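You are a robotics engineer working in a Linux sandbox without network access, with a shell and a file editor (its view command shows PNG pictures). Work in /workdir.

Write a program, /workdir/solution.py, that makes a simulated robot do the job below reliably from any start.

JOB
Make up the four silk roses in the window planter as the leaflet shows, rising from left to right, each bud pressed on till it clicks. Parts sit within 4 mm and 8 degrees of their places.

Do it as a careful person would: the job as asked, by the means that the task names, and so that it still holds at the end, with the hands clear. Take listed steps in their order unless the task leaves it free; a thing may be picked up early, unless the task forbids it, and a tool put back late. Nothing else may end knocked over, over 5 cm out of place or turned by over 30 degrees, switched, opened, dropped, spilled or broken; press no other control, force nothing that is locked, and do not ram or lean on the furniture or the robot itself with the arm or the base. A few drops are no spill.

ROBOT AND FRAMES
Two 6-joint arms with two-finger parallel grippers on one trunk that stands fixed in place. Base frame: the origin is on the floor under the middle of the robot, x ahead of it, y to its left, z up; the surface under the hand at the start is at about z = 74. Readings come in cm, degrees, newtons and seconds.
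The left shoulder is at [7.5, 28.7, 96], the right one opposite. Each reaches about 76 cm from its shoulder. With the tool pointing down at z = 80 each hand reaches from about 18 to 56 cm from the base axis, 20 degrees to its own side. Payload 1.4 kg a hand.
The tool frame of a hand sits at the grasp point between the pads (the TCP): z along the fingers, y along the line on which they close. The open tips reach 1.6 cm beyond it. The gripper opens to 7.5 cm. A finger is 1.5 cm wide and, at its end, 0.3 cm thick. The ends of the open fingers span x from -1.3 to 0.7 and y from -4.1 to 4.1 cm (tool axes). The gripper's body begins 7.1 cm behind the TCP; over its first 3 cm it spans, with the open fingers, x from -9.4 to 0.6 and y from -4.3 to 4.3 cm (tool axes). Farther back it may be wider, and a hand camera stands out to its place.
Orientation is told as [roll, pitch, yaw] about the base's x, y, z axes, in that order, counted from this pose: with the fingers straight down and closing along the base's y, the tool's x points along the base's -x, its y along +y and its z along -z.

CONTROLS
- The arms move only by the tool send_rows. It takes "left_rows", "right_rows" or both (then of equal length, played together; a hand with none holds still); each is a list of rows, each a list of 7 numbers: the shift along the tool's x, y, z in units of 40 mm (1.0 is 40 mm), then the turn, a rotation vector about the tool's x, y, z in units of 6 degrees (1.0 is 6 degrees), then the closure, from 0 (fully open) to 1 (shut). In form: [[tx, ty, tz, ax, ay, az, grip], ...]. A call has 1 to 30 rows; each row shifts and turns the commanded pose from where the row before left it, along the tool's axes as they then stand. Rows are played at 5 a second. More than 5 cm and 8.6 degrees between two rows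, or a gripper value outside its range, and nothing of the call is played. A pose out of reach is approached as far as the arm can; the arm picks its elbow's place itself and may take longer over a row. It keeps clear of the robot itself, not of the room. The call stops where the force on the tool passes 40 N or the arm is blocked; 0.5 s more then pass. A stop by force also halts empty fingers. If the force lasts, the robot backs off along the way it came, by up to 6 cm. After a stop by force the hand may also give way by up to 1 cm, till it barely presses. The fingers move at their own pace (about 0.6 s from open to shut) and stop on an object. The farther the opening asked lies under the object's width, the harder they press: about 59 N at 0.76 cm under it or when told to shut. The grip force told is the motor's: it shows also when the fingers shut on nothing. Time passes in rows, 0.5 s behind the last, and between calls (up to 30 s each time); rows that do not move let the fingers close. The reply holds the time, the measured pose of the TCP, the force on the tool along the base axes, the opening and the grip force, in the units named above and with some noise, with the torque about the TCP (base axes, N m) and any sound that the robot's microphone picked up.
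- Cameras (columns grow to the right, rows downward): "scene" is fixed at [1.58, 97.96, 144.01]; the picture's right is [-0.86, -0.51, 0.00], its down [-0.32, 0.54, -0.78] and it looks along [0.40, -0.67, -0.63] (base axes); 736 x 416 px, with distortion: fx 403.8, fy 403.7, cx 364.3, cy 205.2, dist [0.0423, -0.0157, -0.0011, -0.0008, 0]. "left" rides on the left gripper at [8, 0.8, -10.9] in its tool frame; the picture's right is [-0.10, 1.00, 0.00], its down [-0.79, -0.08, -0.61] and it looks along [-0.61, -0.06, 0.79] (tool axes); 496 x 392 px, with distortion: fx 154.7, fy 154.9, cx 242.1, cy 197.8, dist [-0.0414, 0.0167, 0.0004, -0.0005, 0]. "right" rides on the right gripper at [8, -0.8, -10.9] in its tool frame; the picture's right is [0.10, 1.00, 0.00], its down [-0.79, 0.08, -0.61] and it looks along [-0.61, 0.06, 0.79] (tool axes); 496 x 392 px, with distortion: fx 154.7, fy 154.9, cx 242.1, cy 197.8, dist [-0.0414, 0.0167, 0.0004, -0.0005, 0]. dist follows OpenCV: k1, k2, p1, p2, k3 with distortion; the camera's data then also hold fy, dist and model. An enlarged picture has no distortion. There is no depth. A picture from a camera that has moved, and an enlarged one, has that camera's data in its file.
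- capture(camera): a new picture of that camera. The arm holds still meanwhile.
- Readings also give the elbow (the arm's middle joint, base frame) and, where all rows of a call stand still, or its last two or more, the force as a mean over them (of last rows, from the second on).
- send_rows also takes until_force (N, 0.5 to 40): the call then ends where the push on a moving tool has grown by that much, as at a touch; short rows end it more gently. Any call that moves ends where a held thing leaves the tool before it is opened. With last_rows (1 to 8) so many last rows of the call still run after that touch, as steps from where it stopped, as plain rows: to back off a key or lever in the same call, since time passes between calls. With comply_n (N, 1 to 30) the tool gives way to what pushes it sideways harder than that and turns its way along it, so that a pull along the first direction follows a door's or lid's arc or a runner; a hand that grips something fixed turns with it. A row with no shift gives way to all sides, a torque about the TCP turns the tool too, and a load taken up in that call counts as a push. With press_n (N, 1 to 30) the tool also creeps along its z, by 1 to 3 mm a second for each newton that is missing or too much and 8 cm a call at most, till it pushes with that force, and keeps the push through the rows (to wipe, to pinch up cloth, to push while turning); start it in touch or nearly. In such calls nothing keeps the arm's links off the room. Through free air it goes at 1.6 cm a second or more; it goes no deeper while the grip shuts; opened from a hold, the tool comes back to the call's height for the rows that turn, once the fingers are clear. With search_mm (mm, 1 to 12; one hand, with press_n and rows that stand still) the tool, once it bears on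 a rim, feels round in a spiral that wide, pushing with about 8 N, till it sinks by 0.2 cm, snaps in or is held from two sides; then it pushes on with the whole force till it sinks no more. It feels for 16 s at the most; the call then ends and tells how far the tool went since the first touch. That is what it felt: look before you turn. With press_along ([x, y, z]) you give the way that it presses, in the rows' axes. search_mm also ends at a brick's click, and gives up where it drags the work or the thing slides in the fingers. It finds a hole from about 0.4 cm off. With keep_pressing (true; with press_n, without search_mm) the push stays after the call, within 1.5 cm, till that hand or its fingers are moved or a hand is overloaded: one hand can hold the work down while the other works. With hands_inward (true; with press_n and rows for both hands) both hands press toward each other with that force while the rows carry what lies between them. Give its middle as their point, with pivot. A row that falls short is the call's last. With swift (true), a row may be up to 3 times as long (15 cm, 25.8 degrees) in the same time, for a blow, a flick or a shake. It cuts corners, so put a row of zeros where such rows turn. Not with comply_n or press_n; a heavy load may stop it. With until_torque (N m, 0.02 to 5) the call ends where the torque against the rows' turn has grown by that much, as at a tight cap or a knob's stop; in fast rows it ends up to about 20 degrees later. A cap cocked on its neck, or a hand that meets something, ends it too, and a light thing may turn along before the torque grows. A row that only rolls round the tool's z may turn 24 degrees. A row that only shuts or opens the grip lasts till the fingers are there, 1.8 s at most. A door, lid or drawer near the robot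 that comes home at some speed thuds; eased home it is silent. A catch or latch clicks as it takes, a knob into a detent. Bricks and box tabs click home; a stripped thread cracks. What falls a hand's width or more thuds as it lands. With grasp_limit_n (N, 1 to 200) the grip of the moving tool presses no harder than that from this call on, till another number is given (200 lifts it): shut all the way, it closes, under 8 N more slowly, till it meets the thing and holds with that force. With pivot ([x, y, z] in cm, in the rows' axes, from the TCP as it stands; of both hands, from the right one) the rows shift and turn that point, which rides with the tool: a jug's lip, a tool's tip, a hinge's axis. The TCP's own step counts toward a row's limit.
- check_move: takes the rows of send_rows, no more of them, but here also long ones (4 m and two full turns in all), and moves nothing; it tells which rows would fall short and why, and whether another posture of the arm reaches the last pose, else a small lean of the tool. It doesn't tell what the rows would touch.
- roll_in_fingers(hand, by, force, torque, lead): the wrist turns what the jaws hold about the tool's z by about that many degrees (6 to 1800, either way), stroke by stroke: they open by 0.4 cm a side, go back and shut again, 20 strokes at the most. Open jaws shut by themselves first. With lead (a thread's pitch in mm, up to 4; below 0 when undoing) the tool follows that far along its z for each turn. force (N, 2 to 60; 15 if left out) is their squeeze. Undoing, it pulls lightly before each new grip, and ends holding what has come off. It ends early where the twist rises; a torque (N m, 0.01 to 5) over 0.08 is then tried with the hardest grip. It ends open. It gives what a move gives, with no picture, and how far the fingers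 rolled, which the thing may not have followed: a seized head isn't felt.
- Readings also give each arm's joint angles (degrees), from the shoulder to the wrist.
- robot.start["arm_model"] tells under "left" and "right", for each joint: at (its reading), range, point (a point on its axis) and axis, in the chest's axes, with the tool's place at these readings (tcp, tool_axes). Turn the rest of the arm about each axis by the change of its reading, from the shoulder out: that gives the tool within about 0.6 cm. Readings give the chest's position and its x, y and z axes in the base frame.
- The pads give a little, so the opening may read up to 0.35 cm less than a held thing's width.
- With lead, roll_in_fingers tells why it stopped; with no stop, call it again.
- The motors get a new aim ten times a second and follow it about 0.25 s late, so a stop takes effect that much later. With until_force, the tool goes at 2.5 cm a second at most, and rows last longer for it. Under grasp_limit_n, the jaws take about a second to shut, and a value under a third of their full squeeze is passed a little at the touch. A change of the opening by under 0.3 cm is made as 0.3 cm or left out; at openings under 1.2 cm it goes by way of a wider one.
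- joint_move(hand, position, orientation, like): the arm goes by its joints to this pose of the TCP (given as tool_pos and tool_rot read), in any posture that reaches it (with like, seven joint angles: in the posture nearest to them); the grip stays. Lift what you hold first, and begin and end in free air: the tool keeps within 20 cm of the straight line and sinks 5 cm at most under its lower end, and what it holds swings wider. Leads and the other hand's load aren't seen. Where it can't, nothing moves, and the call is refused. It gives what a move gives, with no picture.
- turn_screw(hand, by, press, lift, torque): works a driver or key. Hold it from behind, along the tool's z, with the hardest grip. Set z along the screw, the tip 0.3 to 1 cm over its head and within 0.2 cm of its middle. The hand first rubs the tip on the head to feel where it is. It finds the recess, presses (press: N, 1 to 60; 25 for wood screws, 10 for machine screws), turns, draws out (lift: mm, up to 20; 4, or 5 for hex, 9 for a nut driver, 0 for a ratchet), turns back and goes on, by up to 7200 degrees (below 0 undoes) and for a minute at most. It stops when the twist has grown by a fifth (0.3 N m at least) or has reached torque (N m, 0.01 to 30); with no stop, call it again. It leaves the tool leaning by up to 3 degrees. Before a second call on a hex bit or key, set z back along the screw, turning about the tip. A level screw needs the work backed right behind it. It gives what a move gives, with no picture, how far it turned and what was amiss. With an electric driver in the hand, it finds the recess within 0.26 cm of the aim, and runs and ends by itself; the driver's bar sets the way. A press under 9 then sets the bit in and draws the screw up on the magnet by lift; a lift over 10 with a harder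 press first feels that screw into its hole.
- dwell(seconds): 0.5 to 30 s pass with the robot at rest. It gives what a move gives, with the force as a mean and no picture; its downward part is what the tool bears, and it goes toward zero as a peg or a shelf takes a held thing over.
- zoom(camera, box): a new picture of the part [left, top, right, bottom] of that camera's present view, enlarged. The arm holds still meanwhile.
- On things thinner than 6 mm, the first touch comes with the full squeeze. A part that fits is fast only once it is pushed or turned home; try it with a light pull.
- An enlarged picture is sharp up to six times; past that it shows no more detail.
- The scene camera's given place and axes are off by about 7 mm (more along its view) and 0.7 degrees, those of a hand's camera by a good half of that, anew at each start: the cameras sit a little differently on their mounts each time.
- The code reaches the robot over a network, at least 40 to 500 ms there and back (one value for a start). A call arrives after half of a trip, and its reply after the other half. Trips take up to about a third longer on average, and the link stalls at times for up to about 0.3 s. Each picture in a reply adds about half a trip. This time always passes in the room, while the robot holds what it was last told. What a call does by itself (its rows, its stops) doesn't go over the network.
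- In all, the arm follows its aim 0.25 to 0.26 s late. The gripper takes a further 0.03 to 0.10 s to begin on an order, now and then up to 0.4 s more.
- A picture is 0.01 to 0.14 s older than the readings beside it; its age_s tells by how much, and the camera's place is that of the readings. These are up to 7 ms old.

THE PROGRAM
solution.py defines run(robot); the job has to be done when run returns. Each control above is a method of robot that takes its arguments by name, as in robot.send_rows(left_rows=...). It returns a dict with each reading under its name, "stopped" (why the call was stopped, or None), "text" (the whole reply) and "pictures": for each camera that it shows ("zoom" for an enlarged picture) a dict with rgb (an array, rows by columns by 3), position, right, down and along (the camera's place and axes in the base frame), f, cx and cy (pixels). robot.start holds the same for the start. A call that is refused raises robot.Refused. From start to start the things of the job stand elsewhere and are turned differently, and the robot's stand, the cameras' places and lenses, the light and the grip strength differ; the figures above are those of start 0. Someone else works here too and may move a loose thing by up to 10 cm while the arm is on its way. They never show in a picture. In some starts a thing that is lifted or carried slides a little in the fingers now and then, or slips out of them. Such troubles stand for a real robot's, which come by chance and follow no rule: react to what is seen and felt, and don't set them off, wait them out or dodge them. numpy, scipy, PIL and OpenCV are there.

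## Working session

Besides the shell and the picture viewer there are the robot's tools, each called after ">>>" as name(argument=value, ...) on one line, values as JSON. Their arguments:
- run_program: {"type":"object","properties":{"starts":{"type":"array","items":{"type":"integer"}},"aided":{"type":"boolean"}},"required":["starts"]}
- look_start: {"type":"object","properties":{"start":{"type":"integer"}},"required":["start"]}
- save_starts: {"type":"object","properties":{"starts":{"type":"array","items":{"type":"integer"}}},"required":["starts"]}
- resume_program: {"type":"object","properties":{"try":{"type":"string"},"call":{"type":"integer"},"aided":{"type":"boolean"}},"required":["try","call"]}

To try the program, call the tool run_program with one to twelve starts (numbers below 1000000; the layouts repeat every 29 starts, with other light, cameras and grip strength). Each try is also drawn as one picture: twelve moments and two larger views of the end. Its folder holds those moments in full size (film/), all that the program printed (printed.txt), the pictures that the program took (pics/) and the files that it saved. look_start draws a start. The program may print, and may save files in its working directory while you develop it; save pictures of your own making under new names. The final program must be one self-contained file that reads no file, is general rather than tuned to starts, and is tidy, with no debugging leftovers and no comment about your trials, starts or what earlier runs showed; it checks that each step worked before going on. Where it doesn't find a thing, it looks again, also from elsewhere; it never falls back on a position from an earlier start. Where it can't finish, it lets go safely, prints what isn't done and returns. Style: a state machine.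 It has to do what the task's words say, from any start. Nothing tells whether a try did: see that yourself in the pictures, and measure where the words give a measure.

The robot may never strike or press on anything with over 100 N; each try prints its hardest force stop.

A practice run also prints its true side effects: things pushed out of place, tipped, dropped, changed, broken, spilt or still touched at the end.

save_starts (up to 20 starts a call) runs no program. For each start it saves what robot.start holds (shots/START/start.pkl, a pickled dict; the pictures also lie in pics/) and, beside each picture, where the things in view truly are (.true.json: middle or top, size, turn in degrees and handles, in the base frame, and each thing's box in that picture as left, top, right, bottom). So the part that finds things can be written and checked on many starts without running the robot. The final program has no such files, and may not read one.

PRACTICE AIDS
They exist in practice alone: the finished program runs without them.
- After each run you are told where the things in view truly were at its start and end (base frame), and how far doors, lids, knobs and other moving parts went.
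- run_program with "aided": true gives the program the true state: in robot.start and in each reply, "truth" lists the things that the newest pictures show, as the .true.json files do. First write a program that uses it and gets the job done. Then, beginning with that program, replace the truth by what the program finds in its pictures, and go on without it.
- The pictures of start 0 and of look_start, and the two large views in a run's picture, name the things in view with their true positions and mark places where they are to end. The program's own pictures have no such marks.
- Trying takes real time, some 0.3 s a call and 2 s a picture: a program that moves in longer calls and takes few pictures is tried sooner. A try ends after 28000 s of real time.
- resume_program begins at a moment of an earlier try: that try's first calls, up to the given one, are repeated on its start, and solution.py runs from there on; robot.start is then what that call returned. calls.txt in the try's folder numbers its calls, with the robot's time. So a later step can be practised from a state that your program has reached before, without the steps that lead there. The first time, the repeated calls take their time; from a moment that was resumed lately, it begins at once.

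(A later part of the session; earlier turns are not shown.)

View /workdir/pics/m.png

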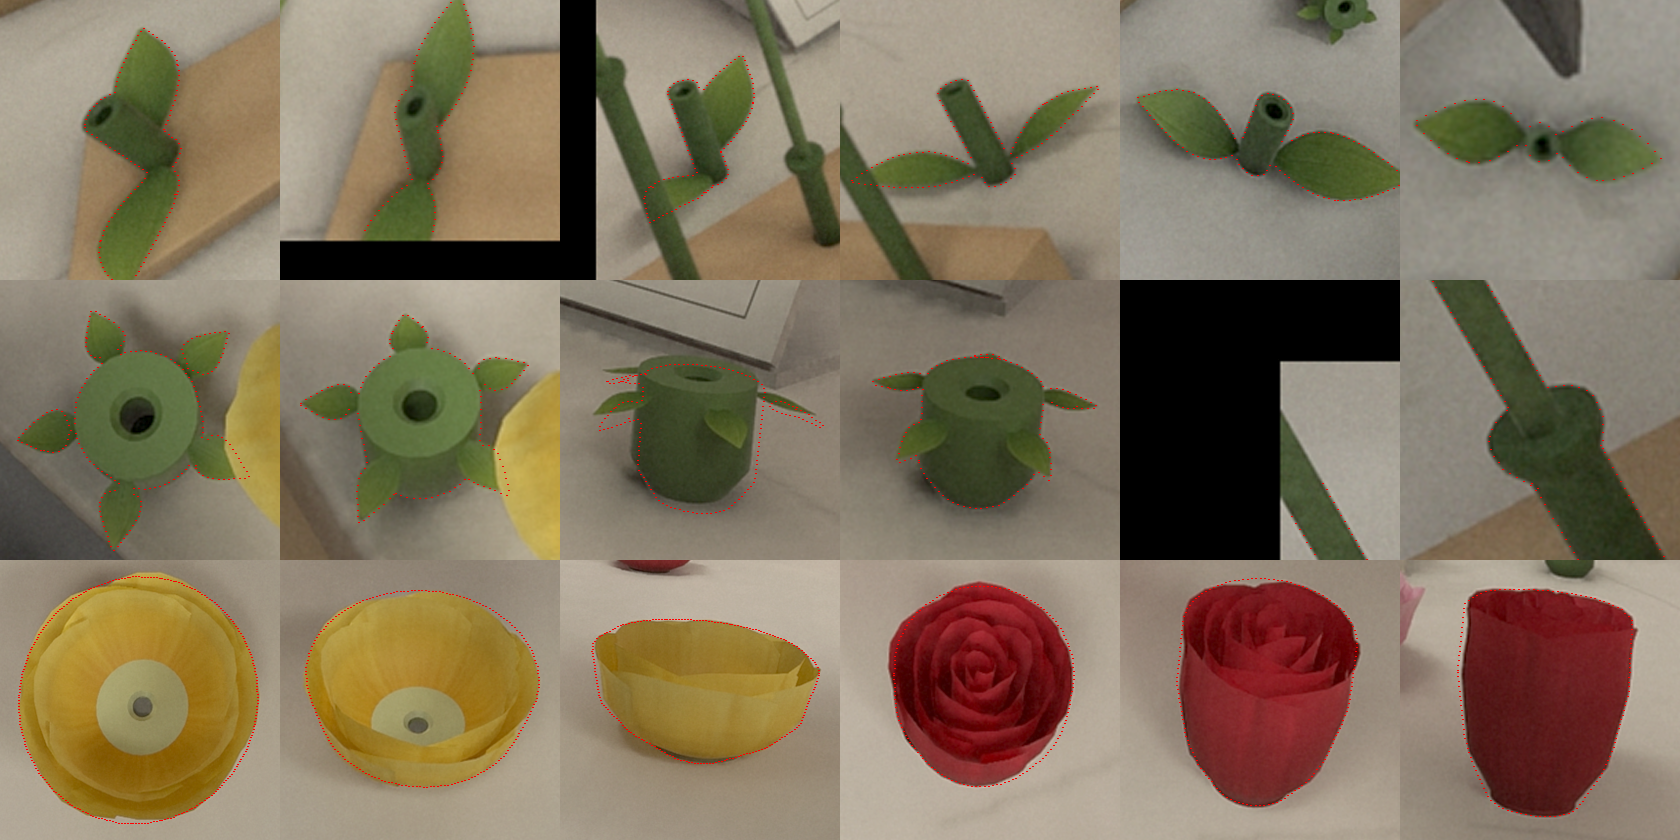

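```bash
cd /workdir && ls && cat build.sh && wc -l src/*.py dev/*.py && cat src/00_head.py src/10_geom.py
```

```text
build.sh
dev
mont.py
pics
runs
shots
show.py
solution.py
src
start0
#!/bin/bash
# usage: build.sh [extra dev files]  -> dev/core.py (library) and solution.py
cd /workdir; cat src/*.py > dev/core.py
cat dev/core.py "$@" > solution.py
   19 src/00_head.py
  223 src/10_geom.py
   92 src/20_view.py
  114 src/30_calib.py
  150 src/40_shapes.py
   75 dev/cal_try.py
   22 dev/col.py
  598 dev/core.py
   44 dev/dl.py
   29 dev/exp1.py
   71 dev/exp2.py
    8 dev/fake.py
   54 dev/fitk.py
   69 dev/kin.py
    8 dev/m1.py
   12 dev/m2.py
   34 dev/pick_survey.py
   78 dev/sfm.py
   56 dev/shapefit.py
    9 dev/t_cal.py
   42 dev/t_ext.py
   21 dev/t_lm.py
 1828 total
"""Makes up the planter of four silk roses with two arms.

The robot first calibrates its arms from its own pictures and maps the table. A state machine
then takes the parts in the leaflet's order (stems, sprigs, calyxes, petal rings, buds), sets each
in its place by sight and touch, and checks it before it goes on. Parts that lie the wrong way up,
or out of reach of the hand that fits them, are first set down and taken anew.

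Lengths are in cm and angles in radians; poses are 4 x 4 matrices in the base frame.
"""
import itertools
from dataclasses import dataclass
from enum import Enum, auto

import cv2
import numpy as np
from scipy import ndimage
from scipy.spatial import cKDTree
from scipy.spatial.transform import Rotation

# ---------------------------------------------------------------------------------------------
# Geometry
# ---------------------------------------------------------------------------------------------

DEG = np.pi / 180
X, Y, Z = np.eye(3)
TABLE_Z = 74.0
TOOL_DOWN = np.diag([-1.0, 1.0, -1.0])


def norm(v):
    return np.linalg.norm(v, axis=-1)


def unit(v):
    return np.asarray(v, float) / (norm(v)[..., None] + 1e-12)


def angle_between(a, b):
    return np.arccos(np.clip((unit(a) * unit(b)).sum(-1), -1, 1))


def wrapped(angle):
    return (angle + np.pi) % (2 * np.pi) - np.pi


def rot(vector):
    return cv2.Rodrigues(np.asarray(vector, float))[0]


def rotvec(R):
    return Rotation.from_matrix(R).as_rotvec()


def about(axis, angle):
    """Rotation about coordinate axis 0, 1 or 2, for one angle or an array of them."""
    i, j = (axis + 1) % 3, (axis + 2) % 3
    R = np.zeros(np.shape(angle) + (3, 3))
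    R[..., axis, axis] = 1
    R[..., i, i] = R[..., j, j] = np.cos(angle)
    R[..., j, i] = np.sin(angle)
    R[..., i, j] = -R[..., j, i]
    return R


def swing(a, b):
    """The smallest rotation that takes direction a to direction b."""
    axis = np.cross(a, b)
    if norm(axis) < 1e-9:
        axis = np.cross(a, [0.6, 0.8, 0.1])
    return rot(unit(axis) * angle_between(a, b))


def pose(R, p):
    T = np.zeros(np.broadcast_shapes(np.shape(R)[:-2], np.shape(p)[:-1]) + (4, 4))
    T[..., :3, :3], T[..., :3, 3], T[..., 3, 3] = R, p, 1
    return T


def inverse(T):
    R = T[..., :3, :3].swapaxes(-1, -2)
    return pose(R, -(R @ T[..., :3, 3:])[..., 0])


def shifted(T, by):
    return pose(T[..., :3, :3], T[..., :3, 3] + by)


def transform(T, points):
    """Points (one, or n x 3) carried by one pose or by each of a stack of poses."""
    points = np.asarray(points, float)
    if points.ndim == 1:
        return T[..., :3, :3] @ points + T[..., :3, 3]
    return points @ T[..., :3, :3].swapaxes(-1, -2) + T[..., None, :3, 3]


def straight(A, B, step=1.0, turn=5 * DEG):
    """Poses along the straight way from A to B, without A."""
    shift, spin = B[:3, 3] - A[:3, 3], rotvec(A[:3, :3].T @ B[:3, :3])
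    n = int(max(norm(shift) / step, norm(spin) / turn)) + 1
    return np.array([pose(A[:3, :3] @ rot(spin * s), A[:3, 3] + shift * s)
                     for s in np.arange(1, n + 1) / n])


def lattice(low, high, step):
    """Points that fill a box, faces included."""
    axes = [np.linspace(a, b, int(np.ceil((b - a) / step - 1e-9)) + 1) for a, b in zip(low, high)]
    return np.stack(np.meshgrid(*axes, indexing="ij"), -1).reshape(-1, 3)


def corners(low, high):
    return np.array(list(itertools.product(*zip(low, high))), float)


def lathe(profile, sides=32):
    """Circles about z, from (radius, height) pairs."""
    a = np.arange(sides) * 2 * np.pi / sides
    return np.concatenate([np.c_[r * np.cos(a), r * np.sin(a), np.full(sides, z)] for r, z in profile])


# ---------------------------------------------------------------------------------------------
# The arms: kinematics, and the errors between the motors' readings and the true hand
# ---------------------------------------------------------------------------------------------

SHOULDER = {"left": np.array([6.0, 30.0, 96.0]), "right": np.array([6.0, -30.0, 96.0])}
UPPER_ARM, FOREARM, FOREARM_BEND, WRIST_LINK, SHOULDER_LINK = 26.4, 25.23, 13.76 * DEG, 7.4, 2.0
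WRIST_TO_TCP = np.array([4.4, 0.0, 16.63])
# Joints: azimuth, shoulder, elbow, wrist pitch, wrist swing, roll.
JOINT_LOW = np.array([-140, -88, 32, -88, -88, -118]) * DEG
JOINT_HIGH = np.array([140, 118, 175, 88, 88, 118]) * DEG
JOINT_USUAL = np.array([0, 10, 90, 60, 0, 0]) * DEG
CAMERA_MOUNT = {"left": pose(rot(np.array([-28.41, -31.38, 91.83]) * DEG), [8.0, 0.79, -11.03]),
                "right": pose(rot(np.array([-30.54, -27.74, 81.17]) * DEG), [8.0, -0.79, -10.9])}


def link_frames(side, q, flaws=np.tile(np.eye(4), (5, 1, 1))):
    """Poses at the shoulder, the elbow, the wrist's two pivots and the TCP."""
    q = np.moveaxis(q, -1, 0)
    base = pose(np.eye(3), SHOULDER[side]) @ flaws[0] @ pose(about(2, q[0]), np.zeros(3))
    shoulder = base @ flaws[1] @ pose(about(1, q[1]), SHOULDER_LINK * X)
    elbow = shoulder @ pose(about(1, q[2] - FOREARM_BEND), UPPER_ARM * Z) @ flaws[2]
    pitch = elbow @ pose(about(1, q[3] + FOREARM_BEND), FOREARM * Z) @ flaws[3]
    wrist = pitch @ pose(about(0, q[4]), WRIST_LINK * Z) @ flaws[4] @ pose(about(2, q[5]), np.zeros(3))
    return shoulder, elbow, pitch, wrist, wrist @ pose(np.eye(3), WRIST_TO_TCP)


def forward(side, q):
    return link_frames(side, q)[-1]


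def joints_for(side, T):
    """Joint angles for TCP poses; the elbow comes out straight where a pose is out of reach."""
    R = T[..., :3, :3]
    w = T[..., :3, 3] - R @ WRIST_TO_TCP - SHOULDER[side]
    azimuth = np.arctan2(w[..., 1], w[..., 0])
    M = about(2, -azimuth) @ R
    pitch = np.arctan2(M[..., 0, 2], M[..., 2, 2]) % (2 * np.pi)
    out = norm(w[..., :2]) - SHOULDER_LINK - WRIST_LINK * np.sin(pitch)
    up = w[..., 2] - WRIST_LINK * np.cos(pitch)
    c = np.clip((out ** 2 + up ** 2 - UPPER_ARM ** 2 - FOREARM ** 2) / (2 * UPPER_ARM * FOREARM), -1, 1)
    bend = np.arccos(c)
    shoulder = np.arctan2(out, up) - np.arctan2(FOREARM * np.sin(bend), UPPER_ARM + FOREARM * c)
    elbow = bend + FOREARM_BEND
    return np.stack([azimuth, shoulder, elbow, pitch - shoulder - elbow,
                     -np.arcsin(np.clip(M[..., 1, 2], -1, 1)), np.arctan2(M[..., 1, 0], M[..., 1, 1])], -1)


def gravity_torques(side, q):
    """Rough torques (N m) of the links' weights about the joints."""
    shoulder, elbow, pitch, wrist, _ = link_frames(side, q)
    joints = [(shoulder, 1), (elbow, 1), (pitch, 1), (pitch @ pose(np.eye(3), WRIST_LINK * Z), 0), (wrist, 2)]
    weights = [(13.7, transform(shoulder, UPPER_ARM / 2 * Z)), (9.8, transform(elbow, FOREARM / 2 * Z)),
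               (4.6, transform(pitch, WRIST_LINK / 2 * Z)), (3.9, transform(wrist, 2 * Z)),
               (6.9, transform(wrist, [-0.5, 0, 8]))]
    torques = np.zeros(np.shape(q))
    for j, (frame, axis) in enumerate(joints):
        moment = sum(newtons * (centre - frame[..., :3, 3]) for newtons, centre in weights[j:])
        torques[..., j + 1] = (np.cross(Z, moment) * frame[..., :3, axis]).sum(-1) / 100
    return torques


class ArmModel:
    """Where the hand and its camera truly are, given the joint angles that the motors read."""

    # Rows of six: the joints' offsets, sag per N m, play and gain; then turn and shift of the camera,
    # of the arm's base and of its four links.
    USUAL = np.r_[np.zeros(6), np.array([0, 0.04, 0.12, 0.22, 0.35, 0]) * DEG,
                  np.array([0, 0, 0, 0.12, 0.15, 0.3]) * DEG, np.zeros(42)]
    SPREAD = np.r_[np.array([0.5, 0.6, 0.6, 3, 3, 3]) * DEG, np.array([1e-3, 0.03, 0.08, 0.2, 0.4, 1e-3]) * DEG,
                   np.array([1e-3, 0.03, 1e-3, 0.08, 0.12, 0.15]) * DEG, [0.002, 0.002, 0.003, 0.003, 0.006, 0.002],
                   np.repeat([0.35 * DEG, 0.35, 0.3 * DEG, 1.0] + [0.12 * DEG, 0.06] * 4, 3)]

    def __init__(self, side):
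        self.side = side
        self.fingers = np.eye(4)         # the TCP as the camera shows it, in the modelled TCP's frame
        self.white = np.ones(3)          # the table's colour in this hand's camera
        self.set_errors(self.USUAL)

    def set_errors(self, errors):
        self.errors = errors
        camera, *self.flaws = [pose(rot(row[:3]), row[3:]) for row in errors[24:].reshape(-1, 6)]
        self.mount = CAMERA_MOUNT[self.side] @ camera

    def move_world(self, T):
        """Carries everything that this model tells along by the rigid motion T."""
        base = pose(np.eye(3), SHOULDER[self.side])
        flaw = inverse(base) @ T @ base @ self.flaws[0]
        self.set_errors(np.r_[self.errors[:30], rotvec(flaw[:3, :3]), flaw[:3, 3], self.errors[36:]])

    def flange(self, q):
        offset, sag, play, gain = self.errors[:24].reshape(4, 6)
        load = gravity_torques(self.side, q)
        true = q + offset + sag * load + play * np.tanh(load / 0.05) + gain * (q - JOINT_USUAL)
        return link_frames(self.side, true, self.flaws)[-1]

    def tool(self, q):
        return self.flange(q) @ self.fingers

    def camera(self, q):
        return self.flange(q) @ self.mount

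    def camera_in_tool(self):
        return inverse(self.fingers) @ self.mount

    def posture(self, T):
        """The arm's true joint angles, roughly, with the hand truly at T."""
        return joints_for(self.side, shifted(T, -self.flaws[0][:3, 3]))

    def joints(self, T):
        """The readings at which the hand is truly at T."""
        goal = self.posture(T)
        q = goal - self.errors[:6]
        for _ in range(3):
            q = q + goal - self.posture(self.tool(q))
        return q

    def slack(self, T):
        """Angle left to the nearest joint limit at true poses T; negative where out of reach."""
        true = self.posture(T)
        q = true - self.errors[:6]
        return np.minimum(np.minimum(q - JOINT_LOW, JOINT_HIGH - q).min(-1), true[..., 2] - JOINT_LOW[2])
```

```bash
cd /workdir && cat src/20_view.py src/30_calib.py
```

```text
# ---------------------------------------------------------------------------------------------
# Pictures
# ---------------------------------------------------------------------------------------------

FULL_OPEN = 7.5
# Sections through a finger: tool z, its x from and to, its thickness.
FINGER_SECTIONS = np.array([(1.6, -0.7, 0.55, 0.35), (-0.75, -2.9, 0.55, 1.2), (-2.9, -5.0, 0.55, 2.5),
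                            (-4.6, -9.3, 0.55, 4.0), (-7.0, -9.3, 0.55, 4.0)])
PLAIN, GREEN, YELLOW, PINK, RED, VIOLET, WOOD, PALE, HIDDEN = range(9)
# Hue from and to (degrees), saturation from and to, once the table has been made grey.
COLOUR_RANGES = {WOOD: (18, 40, 0.24, 0.62), PALE: (50, 76, 0.14, 0.42), YELLOW: (39, 58, 0.42, 1.01),
                 GREEN: (72, 160, 0.2, 1.01), PINK: (-50, -11, 0.22, 1.01), RED: (-11, 10, 0.5, 1.01),
                 VIOLET: (-130, -60, 0.17, 1.01)}


def gripper_pieces(opening):
    """The fingers and the gripper's body as convex pieces in the tool frame."""
    pieces = [corners([-9.4, -5.0, -9.0], [0.6, 5.0, -6.3]), corners([-7.4, -3.0, -15.0], [-1.4, 3.0, -9.0])]
    for sign in (-1, 1):
        sections = [[(x, sign * (opening / 2 + y), z) for x in (x0, x1) for y in (0, thick)]
                    for z, x0, x1, thick in FINGER_SECTIONS]
        pieces += [np.array(a + b) for a, b in zip(sections, sections[1:])]
    return pieces


def camera_pose(picture):
    u, _, v = np.linalg.svd(np.array([picture["right"], picture["down"], picture["along"]]).T)
    return pose(u @ v, picture["position"])


class View:
    """An enlarged picture from a hand's camera."""

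    def __init__(self, model, picture, opening):
        self.model, self.opening = model, opening
        self.rgb = np.ascontiguousarray(picture["rgb"], np.uint8)
        self.f, self.centre = picture["f"], np.array([picture["cx"], picture["cy"]])
        self.size = np.array(self.rgb.shape[1::-1])
        self.q = joints_for(model.side, camera_pose(picture) @ inverse(CAMERA_MOUNT[model.side]))
        self.refresh()

    def refresh(self):
        """Works out the camera's pose and each pixel's colour class from the arm's present model."""
        self.T = self.model.camera(self.q)
        self.eye, self.tool = self.T[:3, 3], self.model.tool(self.q)
        balanced = cv2.GaussianBlur(self.rgb.astype(np.float32), (0, 0), 0.8) / self.model.white.astype(np.float32)
        hue, saturation, value = cv2.split(cv2.cvtColor(balanced, cv2.COLOR_RGB2HSV))
        hue = (hue + 180) % 360 - 180
        self.labels = np.zeros(hue.shape, np.uint8)
        for colour, (h0, h1, s0, s1) in COLOUR_RANGES.items():
            self.labels[(hue >= h0) & (hue < h1) & (saturation >= s0) & (saturation < s1)] = colour
        self.labels[(hue >= 26) & (hue < 40) & (saturation >= 0.62)] = YELLOW
        self.labels[saturation * value < 6] = PLAIN
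        gripper = self.silhouette([transform(self.tool, p) for p in gripper_pieces(self.opening)])
        margin = 2 * int(self.f / 200) + 3
        self.labels[cv2.dilate(gripper, np.ones((margin, margin))) > 0] = HIDDEN

    def project(self, points):
        """Pixels of points; those behind the camera come out far off the picture."""
        local = (points - self.eye) @ self.T[:3, :3]
        return local[..., :2] / np.maximum(local[..., 2:], 0.05) * self.f + self.centre

    def depth(self, points):
        return (points - self.eye) @ self.T[:3, 2]

    def rays(self, pixels):
        flat = (np.asarray(pixels, float) - self.centre) / self.f
        return unit(np.concatenate([flat, np.ones(flat.shape[:-1] + (1,))], -1) @ self.T[:3, :3].T)

    def on_level(self, pixels, z):
        rays = self.rays(pixels)
        return self.eye + rays * (z - self.eye[2]) / np.minimum(rays[..., 2:], -1e-3)

    def contains(self, pixels, margin=0):
        return ((pixels >= margin) & (pixels <= self.size - 1 - margin)).all(-1)

    def lookup(self, image, pixels, outside):
        column, row = np.moveaxis(np.clip(np.rint(pixels), 0, self.size - 1).astype(int), -1, 0)
        return np.where(self.contains(pixels), image[row, column], outside)

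    def label_at(self, points):
        return self.lookup(self.labels, self.project(points), HIDDEN)

    def silhouette(self, pieces):
        mask = np.zeros(self.size[::-1], np.uint8)
        for piece in pieces:
            if self.depth(piece).max() > 1:
                pixels = np.rint(np.clip(self.project(piece), -2e4, 2e4) * 8).astype(np.int32)
                cv2.fillConvexPoly(mask, cv2.convexHull(pixels), 1, shift=3)
        return mask


# ---------------------------------------------------------------------------------------------
# Calibration
# ---------------------------------------------------------------------------------------------

WORK_LOW, WORK_HIGH = np.array([14.0, -54.0]), np.array([76.0, 90.0])


def balance_white(model, views):
    spots = lattice([22, -35, TABLE_Z], [58, 70, TABLE_Z], 1.0)
    colours = []
    for view in views:
        column, row = np.rint(view.project(spots[view.label_at(spots) != HIDDEN])).astype(int).T
        colours.append(view.rgb[row, column] + 1.0)
    colours = np.concatenate(colours)
    bright = colours[colours[:, 2] > np.percentile(colours[:, 2], 35)]
    model.white = np.median(bright / bright.mean(1, keepdims=True), axis=0)


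def keypoints(view):
    """Two sets of (rays in the camera's frame, descriptors): of the picture, and of it seen from above."""
    sift = cv2.SIFT_create(nfeatures=600, contrastThreshold=0.008, enable_precise_upscale=True)
    grey = cv2.GaussianBlur(cv2.cvtColor(view.rgb, cv2.COLOR_RGB2GRAY), (0, 0), 0.7)
    usable = cv2.erode((view.labels != HIDDEN).astype(np.uint8), np.ones((41, 41)))
    usable = cv2.erode(usable, np.ones((13, 13)), borderValue=0)
    side, scale = 600, 0.12
    square = corners([0, 0], [side, side])
    local = (np.c_[(square - side / 2) * scale, np.full(4, TABLE_Z - view.eye[2])]) @ view.T[:3, :3]
    to_camera = np.linalg.lstsq(np.c_[square, np.ones(4)], local, rcond=None)[0].T
    K = np.array([[view.f, 0, view.centre[0]], [0, view.f, view.centre[1]], [0, 0, 1]])
    flags = cv2.INTER_LINEAR | cv2.WARP_INVERSE_MAP
    above = cv2.warpPerspective(grey, K @ to_camera, (side, side), flags=flags, borderMode=cv2.BORDER_REPLICATE)
    above_usable = cv2.warpPerspective(usable, K @ to_camera, (side, side), flags=flags)
    sets = []
    for image, mask, to_ray in ((grey, usable, np.linalg.inv(K)), (above, above_usable, to_camera)):
        found = [k for k in sift.detect(image, mask) if k.size < 14 and to_ray[2] @ [*k.pt, 1] > 0]
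        if image is above:
            found = list({k.pt: k for k in found}.values())
            for k in found:
                k.angle = 0
        if len(found) < 3:
            sets.append(None)
            continue
        found, descriptors = sift.compute(image, found)
        rays = unit(np.array([[*k.pt, 1] for k in found]) @ to_ray.T)
        sets.append((rays, np.sqrt(descriptors / descriptors.sum(1, keepdims=True))))
    return sets


def match_views(views):
    """Rows of (view, other view, ray in the one, ray in the other) for spots seen in both."""
    sets = [keypoints(view) for view in views]
    rows = []
    for i, j in itertools.combinations(range(len(views)), 2):
        if norm(views[i].eye - views[j].eye) < 3:
            continue
        for a, b in zip(sets[i], sets[j]):
            if a and b:
                distance = np.sqrt(np.maximum(2 - 2 * a[1] @ b[1].T, 0))
                nearest = distance.argmin(1)
                best, second = np.partition(distance, 1, axis=1)[:, :2].T
                mutual = distance.argmin(0)[nearest] == np.arange(len(nearest))
                good = np.flatnonzero(mutual & (best < 0.75 * second) & (best < 0.4))
                rows += [np.r_[i, j, a[0][k], b[0][nearest[k]]] for k in good]
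    return np.array(rows)


def intersect_matches(views, matches):
    """For each match the angle by which its two rays miss each other, and how far off they meet."""
    cameras = np.zeros((len(views), 4, 4))
    for model in {view.model for view in views}:
        own = [i for i, view in enumerate(views) if view.model is model]
        cameras[own] = model.camera(np.array([views[i].q for i in own]))
    A, B = cameras[matches[:, 0].astype(int)], cameras[matches[:, 1].astype(int)]
    a = np.einsum("nij,nj->ni", A[:, :3, :3], matches[:, 2:5])
    b = np.einsum("nij,nj->ni", B[:, :3, :3], matches[:, 5:])
    base, across = B[:, :3, 3] - A[:, :3, 3], np.cross(a, b)
    miss = (base * across).sum(1) / np.hypot(norm(np.cross(base, a)), norm(np.cross(base, b)))
    reach = (np.cross(base, b) * across).sum(1) / (norm(across) ** 2 + 1e-12)
    return miss, reach


def calibrate_arms(models, views):
    """Fits the arms' errors so that the pictures agree. Returns how many matches agree for each arm."""
    matches = match_views(views)
    usual, spread = np.tile(ArmModel.USUAL, len(models)), np.tile(ArmModel.SPREAD, len(models))

    def residuals(errors):
        """The rays' misses, then how far each hand is from its reading in an ordinary posture."""
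        for model, own in zip(models, np.split(errors, len(models))):
            model.set_errors(own)
        off = [(m.flange(JOINT_USUAL) - forward(m.side, JOINT_USUAL))[:3, 3] for m in models]
        return np.concatenate([intersect_matches(views, matches)[0], *off])

    errors = usual
    for step in range(24):
        noise = max(0.0012, 0.06 * 0.7 ** step)
        r = residuals(errors)
        if step % 8 == 0:
            miss, reach = intersect_matches(views, matches)
            matches = matches[(abs(miss) < 6 * noise) & ((reach > 8) | (step == 0))]
            _, pair, count = np.unique(matches[:, :2], axis=0, return_inverse=True, return_counts=True)
            share = 1 / (1 + count[pair] / 15)
            r = residuals(errors)
            J = np.array([(residuals(errors + nudge) - r) / 1e-5 for nudge in np.eye(len(errors)) * 1e-5]).T
        weight = np.r_[share / (noise * (1 + (r[:len(share)] / noise / 2) ** 2)) ** 2,
                       np.full(3 * len(models), 0.4 ** -2)]
        errors = errors - np.linalg.solve(J.T @ (J * weight[:, None]) + np.diag(spread ** -2.0),
                                          J.T @ (weight * r) + (errors - usual) / spread ** 2)
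    agree = matches[abs(residuals(errors)[:len(matches)]) < 0.003, :2].astype(int).ravel()
    for view in views:
        view.refresh()
    return [sum(views[i].model is model for i in agree) for model in models]
```

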